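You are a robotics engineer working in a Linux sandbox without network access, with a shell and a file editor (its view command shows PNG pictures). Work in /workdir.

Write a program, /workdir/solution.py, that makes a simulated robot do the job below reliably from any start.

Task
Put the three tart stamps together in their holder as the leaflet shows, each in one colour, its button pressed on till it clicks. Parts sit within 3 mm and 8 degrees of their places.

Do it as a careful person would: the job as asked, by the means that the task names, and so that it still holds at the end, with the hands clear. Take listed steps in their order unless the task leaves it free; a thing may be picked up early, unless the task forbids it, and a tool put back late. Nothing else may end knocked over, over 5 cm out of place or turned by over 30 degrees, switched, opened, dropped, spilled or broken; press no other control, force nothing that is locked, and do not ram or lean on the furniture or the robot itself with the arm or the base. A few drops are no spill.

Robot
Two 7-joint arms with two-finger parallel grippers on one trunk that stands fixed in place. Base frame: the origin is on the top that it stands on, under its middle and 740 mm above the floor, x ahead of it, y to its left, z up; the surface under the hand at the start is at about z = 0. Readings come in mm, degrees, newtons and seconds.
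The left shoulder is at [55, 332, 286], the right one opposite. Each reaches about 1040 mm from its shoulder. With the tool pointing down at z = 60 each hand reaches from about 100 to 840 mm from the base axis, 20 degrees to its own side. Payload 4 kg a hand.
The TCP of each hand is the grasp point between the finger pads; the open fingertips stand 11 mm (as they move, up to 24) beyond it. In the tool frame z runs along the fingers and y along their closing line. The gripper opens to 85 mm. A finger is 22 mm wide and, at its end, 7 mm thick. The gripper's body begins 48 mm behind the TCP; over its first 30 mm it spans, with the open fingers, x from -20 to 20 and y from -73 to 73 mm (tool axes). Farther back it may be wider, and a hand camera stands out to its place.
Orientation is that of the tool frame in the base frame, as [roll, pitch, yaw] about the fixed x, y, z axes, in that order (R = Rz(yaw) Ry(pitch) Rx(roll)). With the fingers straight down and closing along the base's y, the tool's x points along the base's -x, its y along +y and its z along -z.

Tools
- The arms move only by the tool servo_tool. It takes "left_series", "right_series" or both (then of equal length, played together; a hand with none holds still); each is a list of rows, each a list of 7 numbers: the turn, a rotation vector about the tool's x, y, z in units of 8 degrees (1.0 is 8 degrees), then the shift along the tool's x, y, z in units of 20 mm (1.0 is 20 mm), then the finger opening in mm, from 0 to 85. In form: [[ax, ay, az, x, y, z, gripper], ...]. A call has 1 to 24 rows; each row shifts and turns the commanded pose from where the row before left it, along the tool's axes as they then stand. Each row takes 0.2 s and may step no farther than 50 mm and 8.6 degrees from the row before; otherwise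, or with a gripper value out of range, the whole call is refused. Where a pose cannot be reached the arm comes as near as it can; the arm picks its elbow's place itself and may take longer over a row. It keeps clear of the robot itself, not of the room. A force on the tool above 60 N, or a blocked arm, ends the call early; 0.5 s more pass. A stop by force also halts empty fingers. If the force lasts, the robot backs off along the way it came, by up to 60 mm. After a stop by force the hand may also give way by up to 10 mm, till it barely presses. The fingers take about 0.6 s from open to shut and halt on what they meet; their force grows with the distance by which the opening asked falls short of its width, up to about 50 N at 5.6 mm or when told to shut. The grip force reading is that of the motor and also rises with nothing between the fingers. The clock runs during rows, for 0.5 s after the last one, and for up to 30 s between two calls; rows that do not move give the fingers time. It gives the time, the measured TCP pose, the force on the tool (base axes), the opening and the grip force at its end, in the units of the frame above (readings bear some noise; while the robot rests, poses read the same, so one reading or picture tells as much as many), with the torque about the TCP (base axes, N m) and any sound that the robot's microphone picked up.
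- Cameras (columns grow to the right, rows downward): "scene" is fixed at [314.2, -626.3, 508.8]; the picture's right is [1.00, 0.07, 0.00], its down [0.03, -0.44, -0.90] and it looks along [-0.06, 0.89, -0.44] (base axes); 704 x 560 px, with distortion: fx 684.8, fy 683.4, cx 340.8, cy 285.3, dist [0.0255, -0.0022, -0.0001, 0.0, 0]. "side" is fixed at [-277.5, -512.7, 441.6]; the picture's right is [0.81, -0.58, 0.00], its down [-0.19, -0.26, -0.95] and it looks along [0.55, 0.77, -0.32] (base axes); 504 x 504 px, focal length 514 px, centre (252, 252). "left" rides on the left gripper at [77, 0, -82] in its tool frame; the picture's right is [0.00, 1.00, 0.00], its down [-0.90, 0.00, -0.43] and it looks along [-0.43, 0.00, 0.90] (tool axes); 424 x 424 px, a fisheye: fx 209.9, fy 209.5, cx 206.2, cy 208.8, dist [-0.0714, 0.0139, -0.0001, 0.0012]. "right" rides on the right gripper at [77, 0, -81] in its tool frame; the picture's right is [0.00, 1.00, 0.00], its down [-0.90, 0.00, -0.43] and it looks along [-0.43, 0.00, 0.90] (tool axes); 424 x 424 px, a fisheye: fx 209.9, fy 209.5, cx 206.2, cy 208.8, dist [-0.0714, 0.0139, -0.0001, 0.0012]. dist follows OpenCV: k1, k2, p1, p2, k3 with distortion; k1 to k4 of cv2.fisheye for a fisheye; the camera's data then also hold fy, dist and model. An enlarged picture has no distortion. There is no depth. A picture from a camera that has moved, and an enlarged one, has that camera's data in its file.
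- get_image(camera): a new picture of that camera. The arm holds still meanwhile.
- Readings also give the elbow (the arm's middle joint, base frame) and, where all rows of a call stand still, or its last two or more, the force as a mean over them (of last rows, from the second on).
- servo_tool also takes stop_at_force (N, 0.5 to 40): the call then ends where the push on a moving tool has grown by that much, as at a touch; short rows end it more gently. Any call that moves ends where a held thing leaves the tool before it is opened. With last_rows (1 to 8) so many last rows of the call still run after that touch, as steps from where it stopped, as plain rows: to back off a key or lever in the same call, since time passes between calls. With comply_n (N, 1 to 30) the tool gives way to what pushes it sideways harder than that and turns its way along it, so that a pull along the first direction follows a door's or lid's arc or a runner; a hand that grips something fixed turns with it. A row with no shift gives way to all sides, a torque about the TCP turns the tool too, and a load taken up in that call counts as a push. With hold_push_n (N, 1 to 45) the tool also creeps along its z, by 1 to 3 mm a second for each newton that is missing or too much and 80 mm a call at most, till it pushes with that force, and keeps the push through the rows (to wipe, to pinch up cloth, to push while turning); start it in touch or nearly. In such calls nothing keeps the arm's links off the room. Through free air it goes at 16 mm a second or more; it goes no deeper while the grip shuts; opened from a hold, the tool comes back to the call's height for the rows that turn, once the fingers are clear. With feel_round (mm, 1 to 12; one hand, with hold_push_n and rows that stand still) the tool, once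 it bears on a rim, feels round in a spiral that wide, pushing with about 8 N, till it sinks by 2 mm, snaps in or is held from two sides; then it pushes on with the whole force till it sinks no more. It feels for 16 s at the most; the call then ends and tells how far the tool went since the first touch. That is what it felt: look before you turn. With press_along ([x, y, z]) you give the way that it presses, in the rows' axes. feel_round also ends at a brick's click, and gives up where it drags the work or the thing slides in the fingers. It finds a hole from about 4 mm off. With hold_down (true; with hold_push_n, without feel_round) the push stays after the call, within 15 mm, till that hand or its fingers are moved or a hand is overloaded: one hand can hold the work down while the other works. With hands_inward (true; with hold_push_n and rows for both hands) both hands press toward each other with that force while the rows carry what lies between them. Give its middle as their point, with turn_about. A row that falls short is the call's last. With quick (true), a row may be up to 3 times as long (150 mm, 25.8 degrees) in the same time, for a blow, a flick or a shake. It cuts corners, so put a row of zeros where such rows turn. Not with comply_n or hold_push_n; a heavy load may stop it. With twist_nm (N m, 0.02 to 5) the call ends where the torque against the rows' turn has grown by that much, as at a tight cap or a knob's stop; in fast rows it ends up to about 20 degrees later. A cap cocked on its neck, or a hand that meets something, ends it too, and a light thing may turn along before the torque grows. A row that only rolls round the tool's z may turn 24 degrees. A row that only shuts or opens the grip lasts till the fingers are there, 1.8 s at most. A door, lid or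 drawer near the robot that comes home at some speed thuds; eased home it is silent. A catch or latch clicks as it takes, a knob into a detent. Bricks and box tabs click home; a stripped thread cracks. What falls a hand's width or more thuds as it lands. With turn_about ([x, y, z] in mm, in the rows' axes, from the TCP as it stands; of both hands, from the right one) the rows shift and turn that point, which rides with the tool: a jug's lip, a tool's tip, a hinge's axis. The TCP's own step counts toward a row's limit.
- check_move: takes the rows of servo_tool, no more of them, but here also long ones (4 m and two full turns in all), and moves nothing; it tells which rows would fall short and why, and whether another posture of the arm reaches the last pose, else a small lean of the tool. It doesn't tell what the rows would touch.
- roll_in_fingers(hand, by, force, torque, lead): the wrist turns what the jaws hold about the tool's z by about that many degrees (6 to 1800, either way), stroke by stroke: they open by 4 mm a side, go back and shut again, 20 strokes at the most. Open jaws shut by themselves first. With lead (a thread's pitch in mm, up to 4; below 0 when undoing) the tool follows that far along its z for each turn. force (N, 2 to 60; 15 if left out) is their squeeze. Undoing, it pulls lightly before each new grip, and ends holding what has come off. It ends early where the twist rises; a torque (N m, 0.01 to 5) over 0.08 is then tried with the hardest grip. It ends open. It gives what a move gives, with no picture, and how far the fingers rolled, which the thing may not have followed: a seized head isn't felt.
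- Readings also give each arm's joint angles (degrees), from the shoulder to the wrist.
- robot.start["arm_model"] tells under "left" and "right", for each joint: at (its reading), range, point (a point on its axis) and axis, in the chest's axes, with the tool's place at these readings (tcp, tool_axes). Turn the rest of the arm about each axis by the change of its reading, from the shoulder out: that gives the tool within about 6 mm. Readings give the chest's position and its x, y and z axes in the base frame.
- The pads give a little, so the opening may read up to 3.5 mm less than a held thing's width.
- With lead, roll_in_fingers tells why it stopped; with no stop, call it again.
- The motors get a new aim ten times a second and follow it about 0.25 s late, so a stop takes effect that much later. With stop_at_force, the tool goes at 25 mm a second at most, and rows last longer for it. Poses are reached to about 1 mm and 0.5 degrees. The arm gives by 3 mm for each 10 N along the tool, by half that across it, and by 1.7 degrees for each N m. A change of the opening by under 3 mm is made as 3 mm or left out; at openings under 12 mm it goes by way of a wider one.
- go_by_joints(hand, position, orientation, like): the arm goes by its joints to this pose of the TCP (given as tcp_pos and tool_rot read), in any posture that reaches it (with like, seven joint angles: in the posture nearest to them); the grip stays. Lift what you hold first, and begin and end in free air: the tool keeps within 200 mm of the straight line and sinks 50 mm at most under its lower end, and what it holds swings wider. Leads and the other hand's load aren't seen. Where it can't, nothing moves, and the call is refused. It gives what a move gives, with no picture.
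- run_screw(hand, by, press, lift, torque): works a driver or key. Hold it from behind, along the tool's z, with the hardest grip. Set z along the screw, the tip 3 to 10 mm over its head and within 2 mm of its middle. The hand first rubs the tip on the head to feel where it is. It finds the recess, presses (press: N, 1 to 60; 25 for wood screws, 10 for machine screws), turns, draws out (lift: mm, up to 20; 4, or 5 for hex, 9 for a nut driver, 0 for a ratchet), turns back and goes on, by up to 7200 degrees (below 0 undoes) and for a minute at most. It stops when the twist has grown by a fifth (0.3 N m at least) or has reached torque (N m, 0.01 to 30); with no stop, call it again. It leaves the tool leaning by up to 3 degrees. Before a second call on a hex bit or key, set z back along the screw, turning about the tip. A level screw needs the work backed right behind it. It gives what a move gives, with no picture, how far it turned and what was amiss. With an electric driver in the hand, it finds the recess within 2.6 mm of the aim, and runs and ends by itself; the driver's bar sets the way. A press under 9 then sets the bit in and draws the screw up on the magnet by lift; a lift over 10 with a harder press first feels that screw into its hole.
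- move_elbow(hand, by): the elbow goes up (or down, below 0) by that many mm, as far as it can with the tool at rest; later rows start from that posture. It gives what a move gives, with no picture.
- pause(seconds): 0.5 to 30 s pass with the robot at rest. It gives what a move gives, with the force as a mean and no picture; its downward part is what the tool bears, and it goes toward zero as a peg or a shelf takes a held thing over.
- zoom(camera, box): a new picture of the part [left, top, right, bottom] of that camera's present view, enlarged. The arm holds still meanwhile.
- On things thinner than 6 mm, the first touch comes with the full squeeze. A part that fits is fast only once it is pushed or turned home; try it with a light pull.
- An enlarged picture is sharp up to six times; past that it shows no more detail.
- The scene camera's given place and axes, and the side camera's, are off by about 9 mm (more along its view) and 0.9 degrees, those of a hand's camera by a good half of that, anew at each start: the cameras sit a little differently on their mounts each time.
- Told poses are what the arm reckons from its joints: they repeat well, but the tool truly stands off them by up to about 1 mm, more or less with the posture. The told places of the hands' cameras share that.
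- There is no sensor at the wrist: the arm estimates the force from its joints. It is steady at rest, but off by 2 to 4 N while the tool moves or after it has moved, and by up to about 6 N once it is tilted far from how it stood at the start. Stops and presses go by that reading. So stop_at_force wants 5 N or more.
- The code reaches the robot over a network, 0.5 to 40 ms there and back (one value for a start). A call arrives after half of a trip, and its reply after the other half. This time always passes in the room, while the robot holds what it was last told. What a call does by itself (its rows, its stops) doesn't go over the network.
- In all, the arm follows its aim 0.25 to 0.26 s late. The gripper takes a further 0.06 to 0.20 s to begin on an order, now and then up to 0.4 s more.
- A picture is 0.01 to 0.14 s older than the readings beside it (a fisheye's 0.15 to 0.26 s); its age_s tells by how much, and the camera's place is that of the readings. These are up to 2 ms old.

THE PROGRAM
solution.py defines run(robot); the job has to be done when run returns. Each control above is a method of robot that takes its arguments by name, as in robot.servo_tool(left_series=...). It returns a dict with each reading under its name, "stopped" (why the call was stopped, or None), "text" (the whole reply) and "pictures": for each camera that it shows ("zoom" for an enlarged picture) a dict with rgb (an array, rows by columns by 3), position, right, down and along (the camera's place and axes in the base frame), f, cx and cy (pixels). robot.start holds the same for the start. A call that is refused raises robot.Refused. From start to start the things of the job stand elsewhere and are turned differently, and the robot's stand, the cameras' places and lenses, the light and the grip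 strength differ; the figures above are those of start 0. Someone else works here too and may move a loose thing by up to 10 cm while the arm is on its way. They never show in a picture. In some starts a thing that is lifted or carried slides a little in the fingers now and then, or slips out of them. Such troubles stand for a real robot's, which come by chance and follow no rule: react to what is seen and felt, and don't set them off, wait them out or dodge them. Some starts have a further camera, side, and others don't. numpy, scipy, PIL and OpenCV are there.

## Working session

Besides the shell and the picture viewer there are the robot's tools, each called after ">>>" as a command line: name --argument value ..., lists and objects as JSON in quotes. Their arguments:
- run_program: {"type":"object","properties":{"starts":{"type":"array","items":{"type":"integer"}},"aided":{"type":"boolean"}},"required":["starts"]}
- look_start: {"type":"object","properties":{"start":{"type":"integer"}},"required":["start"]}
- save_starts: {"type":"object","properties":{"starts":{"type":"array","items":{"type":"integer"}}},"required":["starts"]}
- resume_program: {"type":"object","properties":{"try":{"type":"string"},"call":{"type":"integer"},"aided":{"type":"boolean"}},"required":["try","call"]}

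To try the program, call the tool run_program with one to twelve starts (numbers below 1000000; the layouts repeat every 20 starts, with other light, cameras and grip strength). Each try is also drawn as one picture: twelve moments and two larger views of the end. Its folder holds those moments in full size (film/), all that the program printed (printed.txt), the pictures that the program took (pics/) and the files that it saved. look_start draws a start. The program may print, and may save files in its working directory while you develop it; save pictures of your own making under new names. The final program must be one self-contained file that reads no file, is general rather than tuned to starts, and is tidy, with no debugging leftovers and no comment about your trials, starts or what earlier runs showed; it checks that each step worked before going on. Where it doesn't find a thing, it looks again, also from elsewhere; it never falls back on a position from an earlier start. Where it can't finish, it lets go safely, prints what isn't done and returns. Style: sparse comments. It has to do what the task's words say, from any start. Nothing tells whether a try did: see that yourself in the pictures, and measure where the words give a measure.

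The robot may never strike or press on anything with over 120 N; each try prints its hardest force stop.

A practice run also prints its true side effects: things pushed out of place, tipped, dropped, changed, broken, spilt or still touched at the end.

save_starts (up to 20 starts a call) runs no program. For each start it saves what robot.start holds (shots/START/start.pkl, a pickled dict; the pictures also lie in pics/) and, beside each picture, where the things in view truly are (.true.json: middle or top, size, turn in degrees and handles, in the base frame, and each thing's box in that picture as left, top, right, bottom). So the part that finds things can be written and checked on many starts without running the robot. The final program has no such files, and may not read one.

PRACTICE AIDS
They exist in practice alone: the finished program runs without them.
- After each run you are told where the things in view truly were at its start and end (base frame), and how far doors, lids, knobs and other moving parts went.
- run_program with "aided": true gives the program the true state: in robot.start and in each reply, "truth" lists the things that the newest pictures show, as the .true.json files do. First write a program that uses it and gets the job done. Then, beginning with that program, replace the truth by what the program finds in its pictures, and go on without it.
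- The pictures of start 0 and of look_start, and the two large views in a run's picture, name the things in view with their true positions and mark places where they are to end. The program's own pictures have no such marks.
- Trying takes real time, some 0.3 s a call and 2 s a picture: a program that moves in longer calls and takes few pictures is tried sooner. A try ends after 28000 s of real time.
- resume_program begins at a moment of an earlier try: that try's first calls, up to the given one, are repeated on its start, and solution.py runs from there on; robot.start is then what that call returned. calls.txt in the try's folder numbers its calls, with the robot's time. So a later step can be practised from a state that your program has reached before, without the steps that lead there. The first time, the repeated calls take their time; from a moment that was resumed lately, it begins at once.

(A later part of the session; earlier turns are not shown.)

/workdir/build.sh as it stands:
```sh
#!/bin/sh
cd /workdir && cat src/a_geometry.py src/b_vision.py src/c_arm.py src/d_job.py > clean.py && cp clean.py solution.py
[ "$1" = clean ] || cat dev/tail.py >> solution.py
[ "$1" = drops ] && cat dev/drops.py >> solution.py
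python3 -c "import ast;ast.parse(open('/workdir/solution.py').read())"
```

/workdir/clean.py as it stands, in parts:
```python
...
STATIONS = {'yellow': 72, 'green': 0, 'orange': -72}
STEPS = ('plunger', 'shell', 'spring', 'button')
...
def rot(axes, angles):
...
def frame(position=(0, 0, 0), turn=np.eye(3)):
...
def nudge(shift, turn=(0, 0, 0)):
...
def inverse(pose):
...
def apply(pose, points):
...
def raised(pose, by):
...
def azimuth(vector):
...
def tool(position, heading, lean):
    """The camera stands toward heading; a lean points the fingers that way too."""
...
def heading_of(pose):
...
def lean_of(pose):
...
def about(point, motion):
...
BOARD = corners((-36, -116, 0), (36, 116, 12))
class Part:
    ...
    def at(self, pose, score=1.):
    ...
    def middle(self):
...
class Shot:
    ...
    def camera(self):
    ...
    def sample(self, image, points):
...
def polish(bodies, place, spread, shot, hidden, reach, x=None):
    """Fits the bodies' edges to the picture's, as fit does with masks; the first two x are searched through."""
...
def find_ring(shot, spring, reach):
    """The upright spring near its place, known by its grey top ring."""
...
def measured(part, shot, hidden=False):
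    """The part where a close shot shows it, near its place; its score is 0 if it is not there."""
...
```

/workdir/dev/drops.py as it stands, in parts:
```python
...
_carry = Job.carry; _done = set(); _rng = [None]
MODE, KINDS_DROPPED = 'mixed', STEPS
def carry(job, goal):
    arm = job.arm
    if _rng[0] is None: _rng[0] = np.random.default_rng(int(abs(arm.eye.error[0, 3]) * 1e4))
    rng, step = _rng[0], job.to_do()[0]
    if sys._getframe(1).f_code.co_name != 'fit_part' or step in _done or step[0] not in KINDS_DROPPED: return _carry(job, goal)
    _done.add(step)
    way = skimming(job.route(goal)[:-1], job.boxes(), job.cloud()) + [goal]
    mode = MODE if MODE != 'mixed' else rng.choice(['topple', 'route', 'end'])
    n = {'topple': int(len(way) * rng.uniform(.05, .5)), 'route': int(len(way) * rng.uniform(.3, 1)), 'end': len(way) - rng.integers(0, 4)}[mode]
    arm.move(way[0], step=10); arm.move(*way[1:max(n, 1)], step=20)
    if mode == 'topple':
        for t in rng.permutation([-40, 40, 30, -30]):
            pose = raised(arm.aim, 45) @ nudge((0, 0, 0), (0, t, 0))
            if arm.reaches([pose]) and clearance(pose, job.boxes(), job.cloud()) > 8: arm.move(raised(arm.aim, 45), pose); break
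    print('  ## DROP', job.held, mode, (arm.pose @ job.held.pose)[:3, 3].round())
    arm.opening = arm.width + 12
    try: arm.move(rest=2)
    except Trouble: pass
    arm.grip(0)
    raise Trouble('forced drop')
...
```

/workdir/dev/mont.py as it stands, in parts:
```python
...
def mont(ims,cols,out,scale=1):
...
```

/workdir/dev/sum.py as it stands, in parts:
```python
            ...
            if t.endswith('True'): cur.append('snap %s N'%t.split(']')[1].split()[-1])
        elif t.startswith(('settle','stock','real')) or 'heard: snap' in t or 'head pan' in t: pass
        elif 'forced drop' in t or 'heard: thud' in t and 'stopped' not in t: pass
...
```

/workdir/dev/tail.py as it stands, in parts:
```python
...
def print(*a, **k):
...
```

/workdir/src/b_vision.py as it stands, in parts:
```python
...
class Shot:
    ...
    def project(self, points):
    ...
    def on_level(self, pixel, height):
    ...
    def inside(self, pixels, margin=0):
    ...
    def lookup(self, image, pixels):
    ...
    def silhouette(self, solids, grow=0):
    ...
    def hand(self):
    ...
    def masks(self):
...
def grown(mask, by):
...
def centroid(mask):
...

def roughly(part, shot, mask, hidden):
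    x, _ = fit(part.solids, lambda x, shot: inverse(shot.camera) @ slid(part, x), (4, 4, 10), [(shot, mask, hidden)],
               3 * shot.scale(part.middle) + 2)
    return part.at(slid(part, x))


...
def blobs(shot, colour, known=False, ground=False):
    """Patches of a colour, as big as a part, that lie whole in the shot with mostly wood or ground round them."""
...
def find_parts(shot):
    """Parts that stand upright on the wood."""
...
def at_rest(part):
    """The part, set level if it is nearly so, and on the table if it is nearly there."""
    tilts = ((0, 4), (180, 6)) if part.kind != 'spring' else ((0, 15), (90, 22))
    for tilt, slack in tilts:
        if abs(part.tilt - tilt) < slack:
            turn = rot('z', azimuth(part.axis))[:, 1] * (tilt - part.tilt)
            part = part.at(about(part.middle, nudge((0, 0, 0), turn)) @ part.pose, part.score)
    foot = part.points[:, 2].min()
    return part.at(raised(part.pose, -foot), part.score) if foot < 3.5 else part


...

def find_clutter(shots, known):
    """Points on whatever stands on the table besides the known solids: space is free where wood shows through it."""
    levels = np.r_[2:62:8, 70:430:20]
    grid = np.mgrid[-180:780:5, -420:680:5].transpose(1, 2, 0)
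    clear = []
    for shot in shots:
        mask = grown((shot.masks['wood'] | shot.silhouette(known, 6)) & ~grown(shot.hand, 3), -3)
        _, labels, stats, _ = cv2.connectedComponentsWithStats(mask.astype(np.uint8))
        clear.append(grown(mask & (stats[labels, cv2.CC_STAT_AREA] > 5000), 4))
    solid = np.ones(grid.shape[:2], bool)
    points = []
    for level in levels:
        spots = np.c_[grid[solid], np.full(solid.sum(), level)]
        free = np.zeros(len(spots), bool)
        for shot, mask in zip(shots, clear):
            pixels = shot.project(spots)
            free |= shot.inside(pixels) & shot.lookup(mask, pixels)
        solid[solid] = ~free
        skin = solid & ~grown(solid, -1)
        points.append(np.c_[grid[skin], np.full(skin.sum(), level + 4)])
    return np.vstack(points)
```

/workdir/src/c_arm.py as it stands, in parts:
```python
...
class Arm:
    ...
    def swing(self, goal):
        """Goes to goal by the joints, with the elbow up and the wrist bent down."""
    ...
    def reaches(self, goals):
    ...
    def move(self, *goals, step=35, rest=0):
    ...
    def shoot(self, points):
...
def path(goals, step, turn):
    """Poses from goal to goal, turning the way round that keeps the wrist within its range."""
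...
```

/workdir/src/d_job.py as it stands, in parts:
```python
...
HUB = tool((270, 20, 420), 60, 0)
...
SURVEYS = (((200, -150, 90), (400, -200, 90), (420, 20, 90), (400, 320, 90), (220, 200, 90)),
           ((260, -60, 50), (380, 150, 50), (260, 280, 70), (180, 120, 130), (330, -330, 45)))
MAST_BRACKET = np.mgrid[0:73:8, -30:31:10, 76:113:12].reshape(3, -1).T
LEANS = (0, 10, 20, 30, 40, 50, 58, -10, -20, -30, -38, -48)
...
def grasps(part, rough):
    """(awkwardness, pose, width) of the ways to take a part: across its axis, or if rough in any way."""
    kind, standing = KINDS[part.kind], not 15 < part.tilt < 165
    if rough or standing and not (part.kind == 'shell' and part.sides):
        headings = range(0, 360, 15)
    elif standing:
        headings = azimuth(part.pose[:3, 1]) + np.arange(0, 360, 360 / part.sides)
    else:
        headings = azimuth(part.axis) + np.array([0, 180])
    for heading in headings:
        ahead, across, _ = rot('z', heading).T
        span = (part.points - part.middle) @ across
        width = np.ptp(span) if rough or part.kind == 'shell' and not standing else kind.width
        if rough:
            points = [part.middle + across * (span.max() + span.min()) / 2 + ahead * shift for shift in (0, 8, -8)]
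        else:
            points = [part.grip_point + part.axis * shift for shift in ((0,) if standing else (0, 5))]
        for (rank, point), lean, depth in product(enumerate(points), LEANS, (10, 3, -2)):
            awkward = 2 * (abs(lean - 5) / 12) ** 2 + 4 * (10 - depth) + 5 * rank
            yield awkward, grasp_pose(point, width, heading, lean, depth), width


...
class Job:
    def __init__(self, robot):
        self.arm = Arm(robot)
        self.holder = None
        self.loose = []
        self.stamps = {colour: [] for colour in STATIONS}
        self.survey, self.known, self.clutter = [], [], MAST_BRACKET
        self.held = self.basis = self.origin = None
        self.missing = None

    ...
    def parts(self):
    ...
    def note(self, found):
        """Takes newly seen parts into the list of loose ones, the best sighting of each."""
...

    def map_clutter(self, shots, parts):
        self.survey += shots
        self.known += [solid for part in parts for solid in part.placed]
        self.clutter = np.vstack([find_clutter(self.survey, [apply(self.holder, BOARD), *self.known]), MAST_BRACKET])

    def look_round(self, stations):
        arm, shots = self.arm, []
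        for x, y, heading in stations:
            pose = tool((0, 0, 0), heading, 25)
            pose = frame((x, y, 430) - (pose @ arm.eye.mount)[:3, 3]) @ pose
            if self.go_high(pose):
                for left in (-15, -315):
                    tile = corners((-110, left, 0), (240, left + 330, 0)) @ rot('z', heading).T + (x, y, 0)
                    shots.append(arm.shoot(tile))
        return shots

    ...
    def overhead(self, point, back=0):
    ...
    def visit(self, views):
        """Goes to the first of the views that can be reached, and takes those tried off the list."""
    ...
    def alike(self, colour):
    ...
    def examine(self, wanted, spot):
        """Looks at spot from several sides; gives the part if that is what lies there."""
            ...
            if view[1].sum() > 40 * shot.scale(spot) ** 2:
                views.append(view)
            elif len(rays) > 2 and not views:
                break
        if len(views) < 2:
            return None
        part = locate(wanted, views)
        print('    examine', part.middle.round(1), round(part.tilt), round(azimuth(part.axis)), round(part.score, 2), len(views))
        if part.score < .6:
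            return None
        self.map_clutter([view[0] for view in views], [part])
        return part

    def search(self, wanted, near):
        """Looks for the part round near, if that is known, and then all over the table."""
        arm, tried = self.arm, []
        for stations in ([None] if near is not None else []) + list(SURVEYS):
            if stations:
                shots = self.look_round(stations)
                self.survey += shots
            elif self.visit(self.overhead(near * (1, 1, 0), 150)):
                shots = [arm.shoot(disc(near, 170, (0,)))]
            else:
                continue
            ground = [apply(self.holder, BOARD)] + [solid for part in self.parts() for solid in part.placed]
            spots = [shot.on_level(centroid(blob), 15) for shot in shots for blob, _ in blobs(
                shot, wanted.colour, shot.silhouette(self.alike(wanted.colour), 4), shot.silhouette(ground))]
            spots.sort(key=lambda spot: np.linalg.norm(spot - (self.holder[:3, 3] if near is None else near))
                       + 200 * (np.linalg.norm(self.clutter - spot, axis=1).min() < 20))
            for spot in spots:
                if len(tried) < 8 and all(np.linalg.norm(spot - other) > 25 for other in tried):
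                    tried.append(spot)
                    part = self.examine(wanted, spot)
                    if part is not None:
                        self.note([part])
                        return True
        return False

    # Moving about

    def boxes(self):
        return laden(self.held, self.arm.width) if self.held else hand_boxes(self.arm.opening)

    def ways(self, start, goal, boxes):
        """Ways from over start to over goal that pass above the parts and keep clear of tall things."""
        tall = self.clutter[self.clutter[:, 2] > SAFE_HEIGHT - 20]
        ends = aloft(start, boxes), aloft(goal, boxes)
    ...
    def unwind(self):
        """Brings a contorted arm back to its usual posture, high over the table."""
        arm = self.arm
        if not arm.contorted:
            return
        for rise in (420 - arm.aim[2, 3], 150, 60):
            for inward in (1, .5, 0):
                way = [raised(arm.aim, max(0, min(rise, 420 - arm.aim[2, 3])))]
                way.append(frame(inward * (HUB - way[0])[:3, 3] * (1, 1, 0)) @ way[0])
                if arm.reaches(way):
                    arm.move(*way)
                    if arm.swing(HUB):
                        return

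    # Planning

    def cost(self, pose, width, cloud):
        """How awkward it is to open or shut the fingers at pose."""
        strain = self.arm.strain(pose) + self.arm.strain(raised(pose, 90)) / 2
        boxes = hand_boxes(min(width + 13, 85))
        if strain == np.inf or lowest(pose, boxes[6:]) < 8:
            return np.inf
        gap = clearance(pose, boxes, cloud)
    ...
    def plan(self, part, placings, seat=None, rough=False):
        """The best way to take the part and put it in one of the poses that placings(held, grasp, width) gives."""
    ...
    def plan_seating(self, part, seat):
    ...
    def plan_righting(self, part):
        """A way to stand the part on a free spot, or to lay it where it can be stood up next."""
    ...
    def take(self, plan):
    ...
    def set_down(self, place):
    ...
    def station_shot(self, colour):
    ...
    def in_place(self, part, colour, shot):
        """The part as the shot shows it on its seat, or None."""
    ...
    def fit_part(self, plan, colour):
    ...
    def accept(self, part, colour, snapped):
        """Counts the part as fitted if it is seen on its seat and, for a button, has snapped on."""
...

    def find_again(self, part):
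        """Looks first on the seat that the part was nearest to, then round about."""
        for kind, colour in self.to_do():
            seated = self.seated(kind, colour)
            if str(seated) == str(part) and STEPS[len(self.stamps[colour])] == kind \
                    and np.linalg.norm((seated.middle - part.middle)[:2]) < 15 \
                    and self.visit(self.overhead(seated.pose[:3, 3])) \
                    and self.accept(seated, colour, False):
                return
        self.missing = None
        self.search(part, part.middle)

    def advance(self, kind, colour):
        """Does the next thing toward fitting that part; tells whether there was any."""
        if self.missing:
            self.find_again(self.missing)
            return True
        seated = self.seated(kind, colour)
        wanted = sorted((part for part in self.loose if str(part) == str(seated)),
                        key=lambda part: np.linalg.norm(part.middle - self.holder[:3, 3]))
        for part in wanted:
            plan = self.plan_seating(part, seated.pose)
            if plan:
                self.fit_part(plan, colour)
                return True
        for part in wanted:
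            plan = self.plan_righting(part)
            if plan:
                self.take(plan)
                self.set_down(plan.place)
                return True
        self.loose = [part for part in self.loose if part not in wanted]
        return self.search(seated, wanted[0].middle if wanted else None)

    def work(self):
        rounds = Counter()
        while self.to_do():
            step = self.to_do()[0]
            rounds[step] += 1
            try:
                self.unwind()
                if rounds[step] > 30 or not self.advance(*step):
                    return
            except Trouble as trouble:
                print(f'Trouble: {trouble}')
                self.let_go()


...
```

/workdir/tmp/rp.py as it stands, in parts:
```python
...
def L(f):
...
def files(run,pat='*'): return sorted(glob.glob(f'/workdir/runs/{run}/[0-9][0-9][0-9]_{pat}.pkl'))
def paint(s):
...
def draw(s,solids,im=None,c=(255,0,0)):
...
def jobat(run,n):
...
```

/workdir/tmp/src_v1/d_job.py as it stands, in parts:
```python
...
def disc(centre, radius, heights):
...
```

```bash
cd /workdir/tmp && cat > t21.py <<'E'
from rp import *
def tilted2(part, shot):
    def pose(x):
        return about(part.pose[:3, 3], nudge(x[:3], x[3:])) @ part.pose
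    starts = [np.r_[0,0,z,0,0,0.] for z in (0,4)] + [np.r_[0, 0, 2, 6 * rot('z', way)[:2, 0],0] for way in range(0, 360, 15)]
    fits = [polish(part.bodies, lambda x, shot: inverse(shot.camera) @ pose(x), (3, 3, 6, 6, 6, 5), shot, shot.hand, 8, x) for x in starts]
    x, score = max(fits, key=lambda found: found[1] - .004 * np.hypot(*found[0][3:5]))
    return part.at(pose(x), score)
for run in ('016_start40','016_start58','017_start47','017_start58','019_start45','020_start46'):
    out=[]
    for f in files(run,'accept')+files(run,'fit_part'):
        d,s=L(f)
        if 'accept' in f:
            if not d['missing'] or d['missing'][0]!='plunger': continue
            c=d['missing'][1]
        else:
            cs=[c for c,v in d['stamps'].items() if len(v)==1]
            if not cs or any(len(v)==0 for v in d['stamps'].values()): continue
            c=cs[0]
        p=Part('plunger',c,d['holder']@frame((0,STATIONS[c],12))); m=measured(p,s)
        if m.score<.3: continue
        t=tilted2(m,s); out.append('%s%.1f/%.0f'%(c[0],t.pose[2,3]-12,t.tilt))
    print(run,' '.join(out))
E
python3 t21.py; cat > t22.py <<'E'
from rp import *
def coiled(shot, spring):
    eye=inverse(spring.pose)@shot.camera[:,3]
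    grid=np.mgrid[0:1,-2:2.1:.5,2:19.5:.25].transpose(1,2,3,0)[0]+(6,0,0)
    turn=frame(turn=rot('z',azimuth(eye)))
    g=shot.sample(shot.smooth,apply(spring.pose@turn,grid)).mean(2)
    g=(g-g.mean(1,keepdims=True))*np.hanning(g.shape[1])
    P=(np.abs(np.fft.rfft(g,256))**2).sum(0); f=np.fft.rfftfreq(256,.25)
    return P[(f>.3)&(f<.52)].sum()/P.sum(), f[P.argmax()]
for run in ('019_start45','020_start46'):
    F=files(run); group=[]
    for f in F:
        d,s=L(f)
        if 'examine' in f and d['wanted'][0]=='spring': group.append((d,s,f)); continue
        if len(group)>=2:
            d0=group[0][0]; ps=[Part(*p) for p in d['loose'] if p[0]=='spring']
            if ps:
                p=min(ps,key=lambda p:np.linalg.norm(p.middle-group[-1][0]['spot']))
                if np.linalg.norm(p.middle-group[-1][0]['spot'])<30: print(run[-2:],os.path.basename(group[0][2])[:3],p.middle.round(),round(p.tilt),' '.join('%.2f@%.2f'%coiled(s,p) for _,s,_ in group[-4:]), ' '.join('%.2f'%find_ring(s,p,4).score for _,s,_ in group[-4:]) if p.tilt<20 else '')
        group=[]
E
python3 t22.py
```

```text
016_start40 y2.1/0 g6.1/1 o2.0/1
016_start58 y1.6/1 g8.2/0 o4.8/1
017_start47 y2.0/1 g3.7/1 o2.6/0 y1.9/1 y6.0/4 g6.6/1 o0.8/1 o7.7/4
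017_start58 y1.8/1 g7.1/1 o6.1/0 y1.7/1 y6.7/5 g8.8/1 o2.3/1 o0.7/1
019_start45 y5.1/0 g5.2/1 o4.8/0 y5.2/1 y4.5/1 y5.7/0 g4.6/1 g0.6/1 g0.8/1 o1.7/1 o1.7/1 o5.5/5
020_start46 y6.5/0 g4.3/0 o0.7/0 y0.9/1 y1.3/1 g6.4/0 o0.2/0 o0.6/0 o6.0/5
45 228 [360. 195.   8.] 79 0.55@0.38 0.45@0.31 0.66@0.38 0.77@0.41 
45 237 [347.  98.   7.] 77 0.40@0.31 0.78@0.36 0.69@0.34 0.72@0.34 
45 250 [346.  99.   8.] 87 0.74@0.36 0.83@0.38 0.78@0.38 0.78@0.38 
45 257 [382. -39.   6.] 86 0.82@0.38 0.64@0.34 0.72@0.36 0.75@0.36 
45 263 [360. 194.   7.] 76 0.87@0.41 0.60@0.34 0.60@0.34 0.66@0.34 
45 270 [418.  57.  11.] 0 0.51@0.38 0.70@0.36 0.45@0.36 0.09@0.05 1.00 1.00 1.00 0.94
45 279 [416.  76.  11.] 0 0.19@0.06 0.34@0.34 0.13@0.08 0.11@0.08 1.00 1.00 1.00 1.00
45 293 [420.  58.  11.] 0 0.49@0.38 0.59@0.36 0.20@0.16 0.12@0.05 1.00 1.00 1.00 1.00
45 302 [395.  57.   7.] 78 0.45@0.34 0.72@0.39 0.40@0.34 0.66@0.34 
45 309 [438.  -1.  11.] 1 0.44@0.05 0.07@0.08 0.01@0.05 0.00@0.00 1.00 1.00 1.00 1.00
46 176 [372. 222.  10.] 0 0.55@0.36 0.29@0.06 0.19@0.05 0.37@0.05 1.00 1.00 1.00 1.00
46 191 [344. 114.   6.] 90 0.74@0.38 0.71@0.36 0.67@0.38 0.76@0.38 
46 204 [ 291. -106.   27.] 90 0.00@0.03 0.02@0.06 0.01@0.00 0.03@0.06 
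46 211 [417.  80.   6.] 90 0.74@0.38 0.81@0.38 0.75@0.36 0.65@0.36 
46 218 [420. 141.  10.] 0 0.43@0.34 0.18@0.05 0.58@0.36 0.19@0.06 0.96 1.00 1.00 1.00
46 227 [349. 112.   6.] 90 0.65@0.38 0.80@0.38 0.32@0.06 0.70@0.38 
46 235 [358. 106.   6.] 90 0.79@0.38 0.76@0.38 0.46@0.36 0.72@0.38 
46 242 [180.  39.   6.] 90 0.72@0.38 0.57@0.39 0.33@0.05 0.67@0.36 
46 249 [418.  79.  10.] 0 0.14@0.08 0.30@0.06 0.47@0.36 0.51@0.38 1.00 1.00 1.00 1.00
```

```bash
cd /workdir && python3 - <<'E'
p='src/d_job.py'; s=open(p).read()
def rep(a,b,n=1):
    global s
    assert s.count(a)>=1,a
    s=s.replace(a,b) if n==0 else s.replace(a,b,n)
def between(a,b,new):
    global s
    i=s.index(a); j=s.index(b,i); s=s[:i]+new+s[j:]
rep("product(enumerate(points), LEANS, (10, 3, -2)):","product(enumerate(points), LEANS, (10, 3, -2) if standing else (10, 5)):")
rep("self.survey, self.known, self.clutter = [], [], MAST_BRACKET","self.survey, self.known, self.openings, self.clutter = [], [], [], MAST_BRACKET")
between("    def map_clutter(","    def look_round(",'''    def map_clutter(self, shots, parts):
        self.survey += shots
        self.known += [solid for part in parts for solid in part.placed]
        self.openings = [(shot, opening_in(shot, [apply(self.holder, BOARD), *self.known])) for shot in self.survey]
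        self.clutter = np.vstack([find_clutter(self.openings), MAST_BRACKET])

''')
rep("""        if part.score < .6:
            return None
""","""        if part.score < .6 or not seen_through(self.openings, part.middle) \\
                or part.kind == 'spring' and np.median([springiness(view[0], part) for view in views]) < .25:
            return None
""")
between("    def search(self","    # Moving about",'''    def search(self, wanted, shots, near):
        """Looks for the part in the shots: standing where something always stood, or else as a newcomer."""
        found = [part for shot in shots for part in find_parts(shot)
                 if str(part) == str(wanted) and part.score > .8 and not seen_through(self.openings, part.middle)]
        if found:
            self.note(found)
            self.map_clutter(shots, found)
            return True
        ground = [apply(self.holder, BOARD)] + [solid for part in self.parts() for solid in part.placed]
        spots = [shot.on_level(centroid(blob), 15) for shot in shots for blob, _ in blobs(
            shot, wanted.colour, shot.silhouette(self.alike(wanted.colour), 4), shot.silhouette(ground))]
        tried = []
        for spot in sorted(spots, key=lambda spot: np.linalg.norm(spot - near)):
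            if len(tried) < 6 and seen_through(self.openings, spot) \\
                    and all(np.linalg.norm(spot - other) > 25 for other in tried):
                tried.append(spot)
                part = self.examine(wanted, spot)
                if part is not None:
                    self.note([part])
                    return True
        return False

    def search_near(self, part):
        near = part.middle * (1, 1, 0)
        return self.visit(self.overhead(near, 150)) and self.search(part, [self.arm.shoot(disc(near, 170, (0,)))], near)

    def search_table(self, part):
        return any(self.search(part, self.look_round(stations), part.middle) for stations in SURVEYS)

''')
between("        for rise in (420 - arm.aim[2, 3], 150, 60):","    # Planning",'''        for inward, lean in product((1, .5, 0), (lean_of(arm.aim), 0, 30)):
            top = tool((*arm.aim[:2, 3], HUB[2, 3]), heading_of(arm.aim), lean)
            way = [raised(arm.aim, 20), top, frame(inward * (HUB - top)[:3, 3]) @ top]
            if arm.reaches(way):
                arm.move(*way)
                if arm.swing(HUB):
                    return

''')
between("    def find_again(","    def work(",'''    def find_again(self, part):
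        """Looks first on the seat that the part was over, then round about."""
        self.missing = None
        for colour, stamp in self.stamps.items():
            seated = self.seated(part.kind, colour)
            distance = np.linalg.norm((seated.middle - part.middle)[:2])
            due = str(seated) == str(part) and len(stamp) == STEPS.index(part.kind)
            if distance < 50 and len(stamp) == 1:
                # A knock can leave a plunger on its frame's rim, which only touch tells; so it is fitted anew.
                self.loose.append(stamp.pop())
            if due and distance < 20 and self.visit(self.overhead(seated.pose[:3, 3])):
                if part.kind in ('spring', 'button'):
                    if self.accept(seated, colour, False):
                        return
                elif seen := self.in_place(seated, colour, self.station_shot(colour)):
                    self.loose.append(seen)
                    return
        self.search_near(part)

    def put_aside(self, parts):
        for part in parts:
            if plan := self.plan_righting(part):
                self.take(plan)
                self.set_down(plan.place)
                return True
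        return False

    def advance(self, kind, colour):
        """Does the next thing toward fitting that part; tells whether there was any."""
        if self.missing:
            self.find_again(self.missing)
            return True
        seated = self.seated(kind, colour)
        wanted = sorted((part for part in self.loose if str(part) == str(seated)),
                        key=lambda part: np.linalg.norm(part.middle - self.holder[:3, 3]))
        in_the_way = [part for part in self.loose if not (kind == 'plunger' and part in wanted)
                      and np.linalg.norm((part.points - seated.middle)[:, :2], axis=1).min() < 26]
        if self.put_aside(in_the_way):
            return True
        for part in wanted:
            if plan := self.plan_seating(part, seated.pose):
                self.fit_part(plan, colour)
                return True
        if self.put_aside(wanted):
            return True
        self.loose = [part for part in self.loose if part not in wanted]
        return any(map(self.search_near, wanted)) or self.search_table(seated)

''')
open(p,'w').write(s)

p='src/b_vision.py'; s=open(p).read()
i=s.index("def find_clutter(")
s=s[:i]+'''def opening_in(shot, known):
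    """The part of the shot through which the table or a known solid shows."""
    mask = grown((shot.masks['wood'] | shot.silhouette(known, 6)) & ~grown(shot.hand, 3), -3)
    _, labels, stats, _ = cv2.connectedComponentsWithStats(mask.astype(np.uint8))
    return grown(mask & (stats[labels, cv2.CC_STAT_AREA] > 5000), 4)


def seen_through(openings, points):
    projected = [(shot, mask, shot.project(points)) for shot, mask in openings]
    return np.any([shot.inside(pixels) & shot.lookup(mask, pixels) for shot, mask, pixels in projected], axis=0)


def find_clutter(openings):
    """Points on whatever stands on the table and is not seen through in any of the openings."""
    grid = np.mgrid[-180:780:5, -420:680:5].transpose(1, 2, 0)
    solid, points = np.ones(grid.shape[:2], bool), []
    for level in np.r_[2:62:8, 70:430:20]:
        solid[solid] = ~seen_through(openings, np.c_[grid[solid], np.full(solid.sum(), level)])
        skin = solid & ~grown(solid, -1)
        points.append(np.c_[grid[skin], np.full(skin.sum(), level + 4)])
    return np.vstack(points)
'''
rep("""def roughly(""",'''def springiness(shot, spring):
    """How plainly the shot shows the spring's top ring or, on its side, the stripes of its coils."""
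    if spring.tilt < 20:
        return find_ring(shot, spring, 4).score - .5
    facing = spring.pose @ frame(turn=rot('z', azimuth(inverse(spring.pose) @ shot.camera[:, 3])))
    lines = shot.sample(shot.smooth, apply(facing, np.mgrid[6:7, -2:2.1:.5, 2:19.5:.25].transpose(1, 2, 3, 0)[0])).mean(2)
    power = (np.abs(np.fft.rfft((lines - lines.mean(1, keepdims=True)) * np.hanning(lines.shape[1]), 256)) ** 2).sum(0)
    return power[np.abs(np.fft.rfftfreq(256, .25) - .41) < .11].sum() / (power.sum() + 1e-9)


def roughly(''')
rep("    tilts = ((0, 4), (180, 6)) if part.kind != 'spring' else ((0, 15), (90, 22))\n    for tilt, slack in tilts:\n",
    "    for tilt, slack in {'plunger': ((0, 4),), 'spring': ((0, 15), (90, 22))}.get(part.kind, ((0, 13), (180, 13))):\n")
open(p,'w').write(s)
E
sed -i "s/MODE, KINDS_DROPPED = 'mixed'/MODE, KINDS_DROPPED = 'end'/" dev/drops.py && ./build.sh drops && cd tmp && cat > t23.py <<'E'
from rp import *
job,S,d=jobat('020_start46',20)
print([(str(p),p.middle.round()[:2].tolist(),round(p.score,2)) for s in S for p in find_parts(s) if p.kind=='spring'])
for q in ((370,-97,9),(370,-155,15),(280,-104,15),(291,-105,26),(300,190,15),(330,-60,15),(0,0,15),(381,96,11)): print(q,seen_through(job.openings,np.array(q,float)),end=' ')
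ims=[]
for s in S:
    for p in find_parts(s):
        if p.kind=='spring' and p.middle[1]<-50: ims.append(draw(s,p.placed)); ims.append(draw(s,p.placed,paint(s)))
mont(ims,4,'/workdir/tmp/a.png',1)
E
python3 t23.py
```

```text
[('steel spring', [347.0, -257.0], np.float64(0.7)), ('steel spring', [397.0, 230.0], np.float64(0.87)), ('steel spring', [383.0, 99.0], np.float64(0.91)), ('steel spring', [397.0, 230.0], np.float64(0.79)), ('steel spring', [490.0, 184.0], np.float64(0.84)), ('steel spring', [394.0, 227.0], np.float64(0.86)), ('steel spring', [395.0, 227.0], np.float64(0.82)), ('steel spring', [394.0, 226.0], np.float64(0.83)), ('steel spring', [487.0, 181.0], np.float64(0.89))]
(370, -97, 9) False (370, -155, 15) False (280, -104, 15) False (291, -105, 26) False (300, 190, 15) True (330, -60, 15) True (0, 0, 15) False (381, 96, 11) True 
```

View /workdir/tmp/a.png

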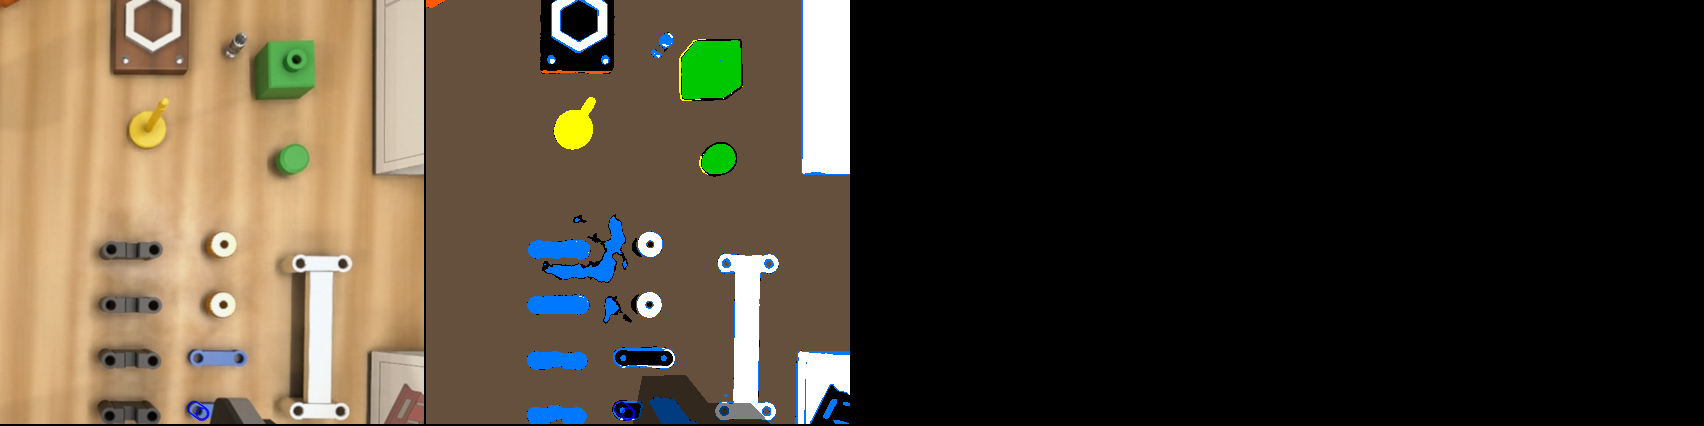

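```bash
cd /workdir && python3 - <<'E'
p='src/b_vision.py'; s=open(p).read()
a="""            if shot.inside(np.argwhere(blob)[:, ::-1], 1).all() \\
"""
assert a in s
s=s.replace(a,"""            if shot.inside(np.argwhere(blob)[:, ::-1], 1).all() and not shot.hand[grown(blob, 1)].any() \\
""")
open(p,'w').write(s)
p='dev/sum.py'; s=open(p).read()
s=s.replace("elif t.startswith(('settle',","elif t.startswith(('contorted','swing True','settle',")
open(p,'w').write(s)
p='dev/drops.py'; s=open(p).read()
s=s.replace("len(way) - rng.integers(0, 4)","len(way) - rng.integers(0, 3)").replace("    print('  ## DROP'","    if mode == 'end': arm.move(frame((*rng.normal(0, 3, 2), 0)) @ arm.aim, rest=2)\n    print('  ## DROP'")
open(p,'w').write(s)
E
./build.sh drops
```

```text
(no output)
```

>>> run_program --starts '[48]' --aided true

```text
start 48: the program ran to its end; ended at 1634 s after 1299 calls; force stops 0; side effects: none; picture: runs/021_start48/film.png
truly, at the start (base frame, mm): yellow stamp plunger middle [225.0, 207.0, 34.0], turned 111.0 degrees; yellow stamp shell middle [392.0, 30.0, 17.0], turned -107.0 degrees; stamp spring middle [260.0, 283.0, 11.0], turned 41.0 degrees; green stamp plunger middle [173.0, 60.0, 34.0], turned -87.0 degrees; green stamp shell middle [431.0, 106.0, 17.0], turned 169.0 degrees; stamp spring middle [383.0, 199.0, 11.0], turned 128.0 degrees; orange stamp plunger middle [136.0, 251.0, 34.0], turned 66.0 degrees; orange stamp shell middle [203.0, -34.0, 17.0], turned -179.0 degrees; stamp spring middle [335.0, 286.0, 11.0], turned 130.0 degrees; yellow stamp button middle [379.0, 313.0, 10.0], turned -120.0 degrees; green stamp button middle [203.0, 306.0, 10.0], turned 151.0 degrees; orange stamp button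 middle [322.0, 411.0, 10.0], turned -124.0 degrees; tart stamp leaflet middle [594.0, 148.0, 133.0], turned -89.0 degrees; brass thumb nut middle [370.0, -147.0, 9.0], turned -90.0 degrees; bearing block middle [280.0, -154.0, 15.0], turned -90.0 degrees; brass thumb nut middle [370.0, -205.0, 9.0], turned -90.0 degrees
truly, at the end (base frame, mm): yellow stamp plunger middle [301.0, 213.0, 47.0], turned 113.0 degrees; yellow stamp shell middle [300.0, 213.0, 33.0], turned -118.0 degrees; stamp spring middle [301.0, 214.0, 61.0], turned 41.0 degrees; green stamp plunger middle [300.0, 140.0, 46.0], turned -90.0 degrees; green stamp shell middle [301.0, 140.0, 33.0], turned -180.0 degrees; stamp spring middle [300.0, 140.0, 61.0], turned 25.0 degrees; orange stamp plunger middle [300.0, 68.0, 46.0], turned -150.0 degrees; orange stamp shell middle [300.0, 68.0, 33.0], turned -150.0 degrees; stamp spring middle [306.0, 156.0, 54.0], turned 116.0 degrees; yellow stamp button middle [379.0, 313.0, 10.0], turned -120.0 degrees; green stamp button middle [203.0, 306.0, 10.0], turned 151.0 degrees; orange stamp button middle [322.0, 411.0, 10.0], turned -124.0 degrees; bearing block middle [280.0, -154.0, 15.0], turned -90.0 degrees
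Trouble: the yellow plunger is not where it was
Trouble: forced drop
Trouble: forced drop
Trouble: forced drop
Trouble: forced drop
Trouble: forced drop
Trouble: forced drop
Trouble: forced drop
Trouble: forced drop
Not done: spring of the orange stamp, button of the yellow stamp, button of the green stamp, button of the orange stamp
real s 1442 calls 1299 shots 282
```

```bash
cd /workdir && python3 dev/sum.py '021*' | cut -c1-330
```

```text
# 021_start48
   ypl c42 s15 seat h15>13 l0>0 z 57 | truth yellow plunger [138, 183, 34] 112 0 call 44 | Trouble: the yellow plunger is not where it was | X4 | examine [138.7 182.3 34.5] 0 -89 0.94 4
   ypl c72 s22 seat h15>16 l0>-0 z 57 | ## DROP yellow plunger end [295. 211. 34.] | truth yellow plunger [339, 223, 17] 102 115 call 94 | placed [-0.18 -0.38] 5.3 0.0 | examine [340.3 222.1 16.5] 115 20 0.93 4
   ypl c115 s32 RIGHT None
   ypl c118 s32 ROUGH h105>80 l0>0 z 27 | truth yellow plunger [350, 224, 19] 91 119 call 131 | ** in hand off by [ 1.1 27.9 21.6] tilt 88 call 134 tcp [180. 163. 50.] w 8.1 | truth yellow plunger [215, 159, 11] 80 104 call 137 | examine [215.2 158.3 10.9] 103 -11 0.9 4
   ypl c155 s39 RIGHT h-11>20 l-30>64 z 30 | truth yellow plunger [435, 238, 34] 108 0 call 173 | examine [436.3 237. 34.5] 0 -124 0.95 4
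   gpl c226 s53 seat h15>12 l0>0 z 57 | ## DROP green plunger end [290. 134. 34.] | ** in hand off by [ 0.7 0.2 17.8] tilt 2 call 249 tcp [290. 134. 92.] w 8.1 | examine [173.6 60.5 34.5] 0 -49 0.9 4
   gpl c272 s62 seat h15>12 l0>0 z 57 | t0.1 | X2
   opl c308 s69 seat h0>24 l-10>-10 z 57 | ## DROP orange plunger end [306. 71. 40.] | truth orange plunger [260, 58, 17] 104 115 call 328 | placed [1.12 0.01] 5.7 0.0 | examine [259.4 57.3 17.1] 116 -166 0.9 4
   opl c352 s79 RIGHT h14>100 l0>0 z 28 | truth orange plunger [185, 155, 11] -179 104 call 367 | examine [184.9 154.1 11. ] 104 -90 0.92 4
   opl c386 s86 RIGHT h90>100 l0>-0 z 28 | truth orange plunger [180, 221, 11] -170 104 call 404 | examine [180.2 220.4 10.8] 104 -80 0.91 4
   opl c426 s93 RIGHT h100>120 l50>-54 z 27 | truth orange plunger [300, -60, 34] -150 0 call 444 | examine [300.4 -59.6 34.5] 0 128 0.92 4
   ysh c499 s107 seat h45>44 l0>0 z 29 | ## DROP yellow shell end [304. 209. 99.]
   ysh c530 s112 RIGHT h60>60 l0>0 z 45 | truth yellow shell [380, -40, 17] -118 0 call 546 | examine [380.5 -40.6 17. ] 0 112 0.95 4
   gsh c628 s133 seat h168>90 l-10>-10 z 29 | ## DROP green shell end [311. 133. 106.] | truth green shell [421, 103, 23] -48 142 call 648 | placed [-2.4 -2.72] 0 0.0 | examine [416.3 94.6 17. ] 180 70 0.97 4
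   gpl c672 s143 seat h0>-0 l0>0 z 69 | t1.6 | X1
   gsh c706 s150 RIGHT h38>-40 l40>-38 z 27 | truth green shell [306, -65, 22] -130 90 call 725 | examine [305.6 -64.9 21.6] 90 139 0.96 4
   gsh c744 s157 RIGHT h139>100 l-30>60 z 32 | truth green shell [179, 161, 17] -170 0 call 762 | examine [179.1 160.7 17. ] 0 84 0.95 4
   osh c820 s171 seat h60>90 l0>0 z 29 | ## DROP orange shell end [298. 70. 74.] | truth orange plunger [304, 68, 48] -150 7 call 842
   osh c849 s176 RIGHT h90>100 l0>0 z 45 | truth orange shell [380, -39, 17] -140 0 call 867 | examine [380.5 -39.2 17. ] 0 -159 0.94 4
   ssp c954 s197 seat h105>104 l20>20 z 30 | ## DROP steel spring end [312. 211. 102.] | truth spring [372, 202, 7] 82 90 call 976 | placed [7.39 0.31] 0 0.0 | examine [371.6 200.6 6.3] 90 172 0.75 4
   ssp c1062 s215 seat h75>73 l10>10 z 29 | ## DROP steel spring end [312. 152. 101.] | truth spring [306, 156, 54] 121 0 call 1084 | placed [7.82 9.53] 0 0.0
   ssp c1096 s221 RIGHT h172>80 l-20>61 z 30 | truth spring [421, 118, 11] 24 0 call 1113 | examine [421.5 116.4 10.2] 0 -44 0.88 4
   ssp c1135 s228 seat h15>11 l20>20 z 30 | ** in hand off by [ 3.7 -14.5 18.3] tilt 0 call 1161 tcp [292. 139. 89.] w 13.1 | ** in hand off by [ 4.2 -13.8 15.5] tilt 0 call 1162 tcp [293. 139. 87.] w 13.1 | t6.4 | truth green plunger [300, 143, 48] -90 4 call 1163 | truth green shell [301, 142, 35] -180 5 call 1163 | truth spri
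   ok ypl:t0.1 opl:t0.2 ypl:t-0.3 ysh:t0.3 gsh:t-0.0 opl:t0.1 osh:t0.3 ssp:t21.5,t21.3,t21.3,t21.8,t-1.4
```

```bash
cd /workdir && wc -l src/*.py dev/*.py && cat build.sh && cat src/a_geometry.py
```

```text
   175 src/a_geometry.py
   538 src/b_vision.py
   149 src/c_arm.py
   740 src/d_job.py
    63 dev/base0.py
    64 dev/base1.py
    26 dev/drops.py
    20 dev/e2.py
    77 dev/meas.py
    11 dev/mont.py
    35 dev/sum.py
    81 dev/tail.py
  1979 total
#!/bin/sh
cd /workdir && cat src/a_geometry.py src/b_vision.py src/c_arm.py src/d_job.py > clean.py && cp clean.py solution.py
[ "$1" = clean ] || cat dev/tail.py >> solution.py
[ "$1" = drops ] && cat dev/drops.py >> solution.py
python3 -c "import ast;ast.parse(open('/workdir/solution.py').read())"
"""Assembles the three tart stamps in their holder, with the right arm and its hand camera."""
from collections import Counter, namedtuple
from functools import cached_property, lru_cache
from itertools import product

import cv2
import numpy as np
from scipy.ndimage import map_coordinates, minimum_filter1d
from scipy.spatial import KDTree
from scipy.spatial.transform import Rotation

# Lengths are in mm, angles in degrees, poses are 4 x 4 matrices.
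SIDES = {'yellow': 0, 'green': 4, 'orange': 6, 'steel': 0}
STATIONS = {'yellow': 72, 'green': 0, 'orange': -72}
STEPS = ('plunger', 'shell', 'spring', 'button')

# Bodies are convex and stacked: (has the stamp's shape, profile of (half width, height)).
Kind = namedtuple('Kind', 'bodies width grip_height seat lying_tilt')
KINDS = {
    'plunger': Kind(((True, ((17.8, 0), (17.8, 6.6), (17, 7.4))), (False, ((4, 7.4), (4, 60))),
                     (False, ((3, 60), (3, 67.5), (1.8, 69)))), 8, 43, 12, 104),
    'shell': Kind(((True, ((21.5, 0), (21.5, 25.3), (20, 26.8))), (False, ((9, 26.8), (9, 34)))), 43, 17, 16, 90),
    'spring': Kind(((False, ((6.3, .5), (6.3, 21.2))), (False, ((5.2, 21.3), (5.2, 21.4)))), 13.6, 13, 50, 90),
    'button': Kind(((False, ((8, 0), (8, 10))), (False, ((14, 10), (14, 18.5), (11.2, 20.5)))), 27.8, 14, 72.5, 75),
}


def rot(axes, angles):
    return Rotation.from_euler(axes, angles, degrees=True).as_matrix()


def frame(position=(0, 0, 0), turn=np.eye(3)):
    pose = np.eye(4)
    pose[:3, :3], pose[:3, 3] = turn, position
    return pose


def nudge(shift, turn=(0, 0, 0)):
    return frame(shift, Rotation.from_rotvec(turn, degrees=True).as_matrix())


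def inverse(pose):
    return frame(-pose[:3, 3] @ pose[:3, :3], pose[:3, :3].T)


def apply(pose, points):
    return np.asarray(points, float) @ pose[:3, :3].T + pose[:3, 3]


def raised(pose, by):
    return frame((0, 0, by)) @ pose


def wrapped(angle, period=360):
    return (angle + period / 2) % period - period / 2


def azimuth(vector):
    return np.degrees(np.arctan2(vector[1], vector[0]))


def tool(position, heading, lean):
    """The camera stands toward heading; a lean points the fingers that way too."""
    return frame(position, rot('z', heading) @ rot('y', -lean) @ np.diag([1., -1, -1]))


def heading_of(pose):
    return wrapped(azimuth(pose[:3, 1]) + 30) + 60


def lean_of(pose):
    return np.degrees(np.arctan2(pose[2, 0], -pose[2, 2]))


def about(point, motion):
    return frame(point) @ motion @ frame(np.negative(point))


def ring(sides, half_width, height):
    angles = (np.arange(sides or 36) + .5) * 2 * np.pi / (sides or 36)
    radius = half_width / np.cos(np.pi / sides) if sides else half_width
    return np.c_[radius * np.cos(angles), radius * np.sin(angles), np.full(len(angles), height)]


def disc(centre, radius, heights):
    return np.vstack([ring(0, radius, height) for height in heights]) + centre * (1, 1, 0)


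def corners(low, high):
    return np.array([[x, y, z] for x in (low[0], high[0]) for y in (low[1], high[1]) for z in (low[2], high[2])])


def resampled(line, spacing):
    line = np.array(line, float)
    along = np.r_[0, np.cumsum(np.linalg.norm(np.diff(line, axis=0), axis=1))]
    at = np.union1d(np.arange(0, along[-1], spacing), along)
    return np.stack([np.interp(at, along, column) for column in line.T], 1)


@lru_cache(None)
def bodies_of(kind, colour):
    return [np.array([ring(SIDES[colour] * shaped, *point) for point in profile])
            for shaped, profile in KINDS[kind].bodies]


@lru_cache(None)
def surface_of(kind, colour):
    points = []
    for shaped, profile in KINDS[kind].bodies:
        for point in resampled([(1, profile[0][1]), *profile, (1, profile[-1][1])], 6):
            loop = ring(SIDES[colour] * shaped, *point)
            points.append(resampled([*loop, loop[0]], 5) if len(loop) < 36 else loop[::2 if point[0] > 5 else 6])
    return np.vstack(points)


FRAMES = [np.vstack([ring(SIDES[colour], 26, z) for z in (12, 16)]) + [0, y, 0] for colour, y in STATIONS.items()]
SCREWS = [ring(0, 4.5, 13) + (x, y, 0) for x in (-26, 26) for y in (-108, 108)]
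BOARD = corners((-36, -116, 0), (36, 116, 12))


class Part:
    def __init__(self, kind, colour, pose, score=1.):
        self.kind, self.colour, self.pose, self.score = kind, colour, pose, score
        self.bodies = bodies_of(kind, colour)
        self.solids = [body.reshape(-1, 3) for body in self.bodies]
        self.height = self.bodies[-1][-1, 0, 2]

    def __str__(self):
        return f'{self.colour} {self.kind}'

    def at(self, pose, score=1.):
        return Part(self.kind, self.colour, pose, score)

    @property
    def placed(self):
        return [apply(self.pose, solid) for solid in self.solids]

    @property
    def points(self):
        return np.vstack(self.placed)

    @property
    def middle(self):
        return apply(self.pose, (0, 0, self.height / 2))

    @property
    def axis(self):
        return self.pose[:3, 2]

    @property
    def tilt(self):
        return np.degrees(np.arccos(np.clip(self.axis[2], -1, 1)))

    @property
    def grip_point(self):
        return apply(self.pose, (0, 0, KINDS[self.kind].grip_height))

    @property
    def sides(self):
        return SIDES[self.colour] if self.kind in ('plunger', 'shell') else 0


def fingertip(opening):
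    return np.interp(opening, (0, 14, 27, 43, 60, 85), (24.3, 24.3, 23.7, 22.2, 19.2, 11.2))


def hand_boxes(opening):
    """The hand as boxes (low corner, high corner) in the tool frame."""
    tip, half = fingertip(opening), opening / 2
    finger = np.array([[(-11, half, tip - 15), (11, half + 8, tip)], [(-11, half, tip - 40), (11, half + 18, tip - 11)],
                       [(-15, half, -50), (15, min(half + 32, 73), tip - 36)]])
    other = np.sort(finger * (1, -1, 1), axis=1)
    body = [[(-20, -73, -88), (20, 73, -45)], [(-38, -38, -145), (38, 38, -88)], [(-54, -22, -118), (-28, 22, -78)],
            [(30, -17, -118), (99, 17, -78)], [(30, -46, -162), (80, 46, -118)], [(-46, -46, -356), (46, 46, -145)]]
    return np.concatenate([finger, other, body])
```

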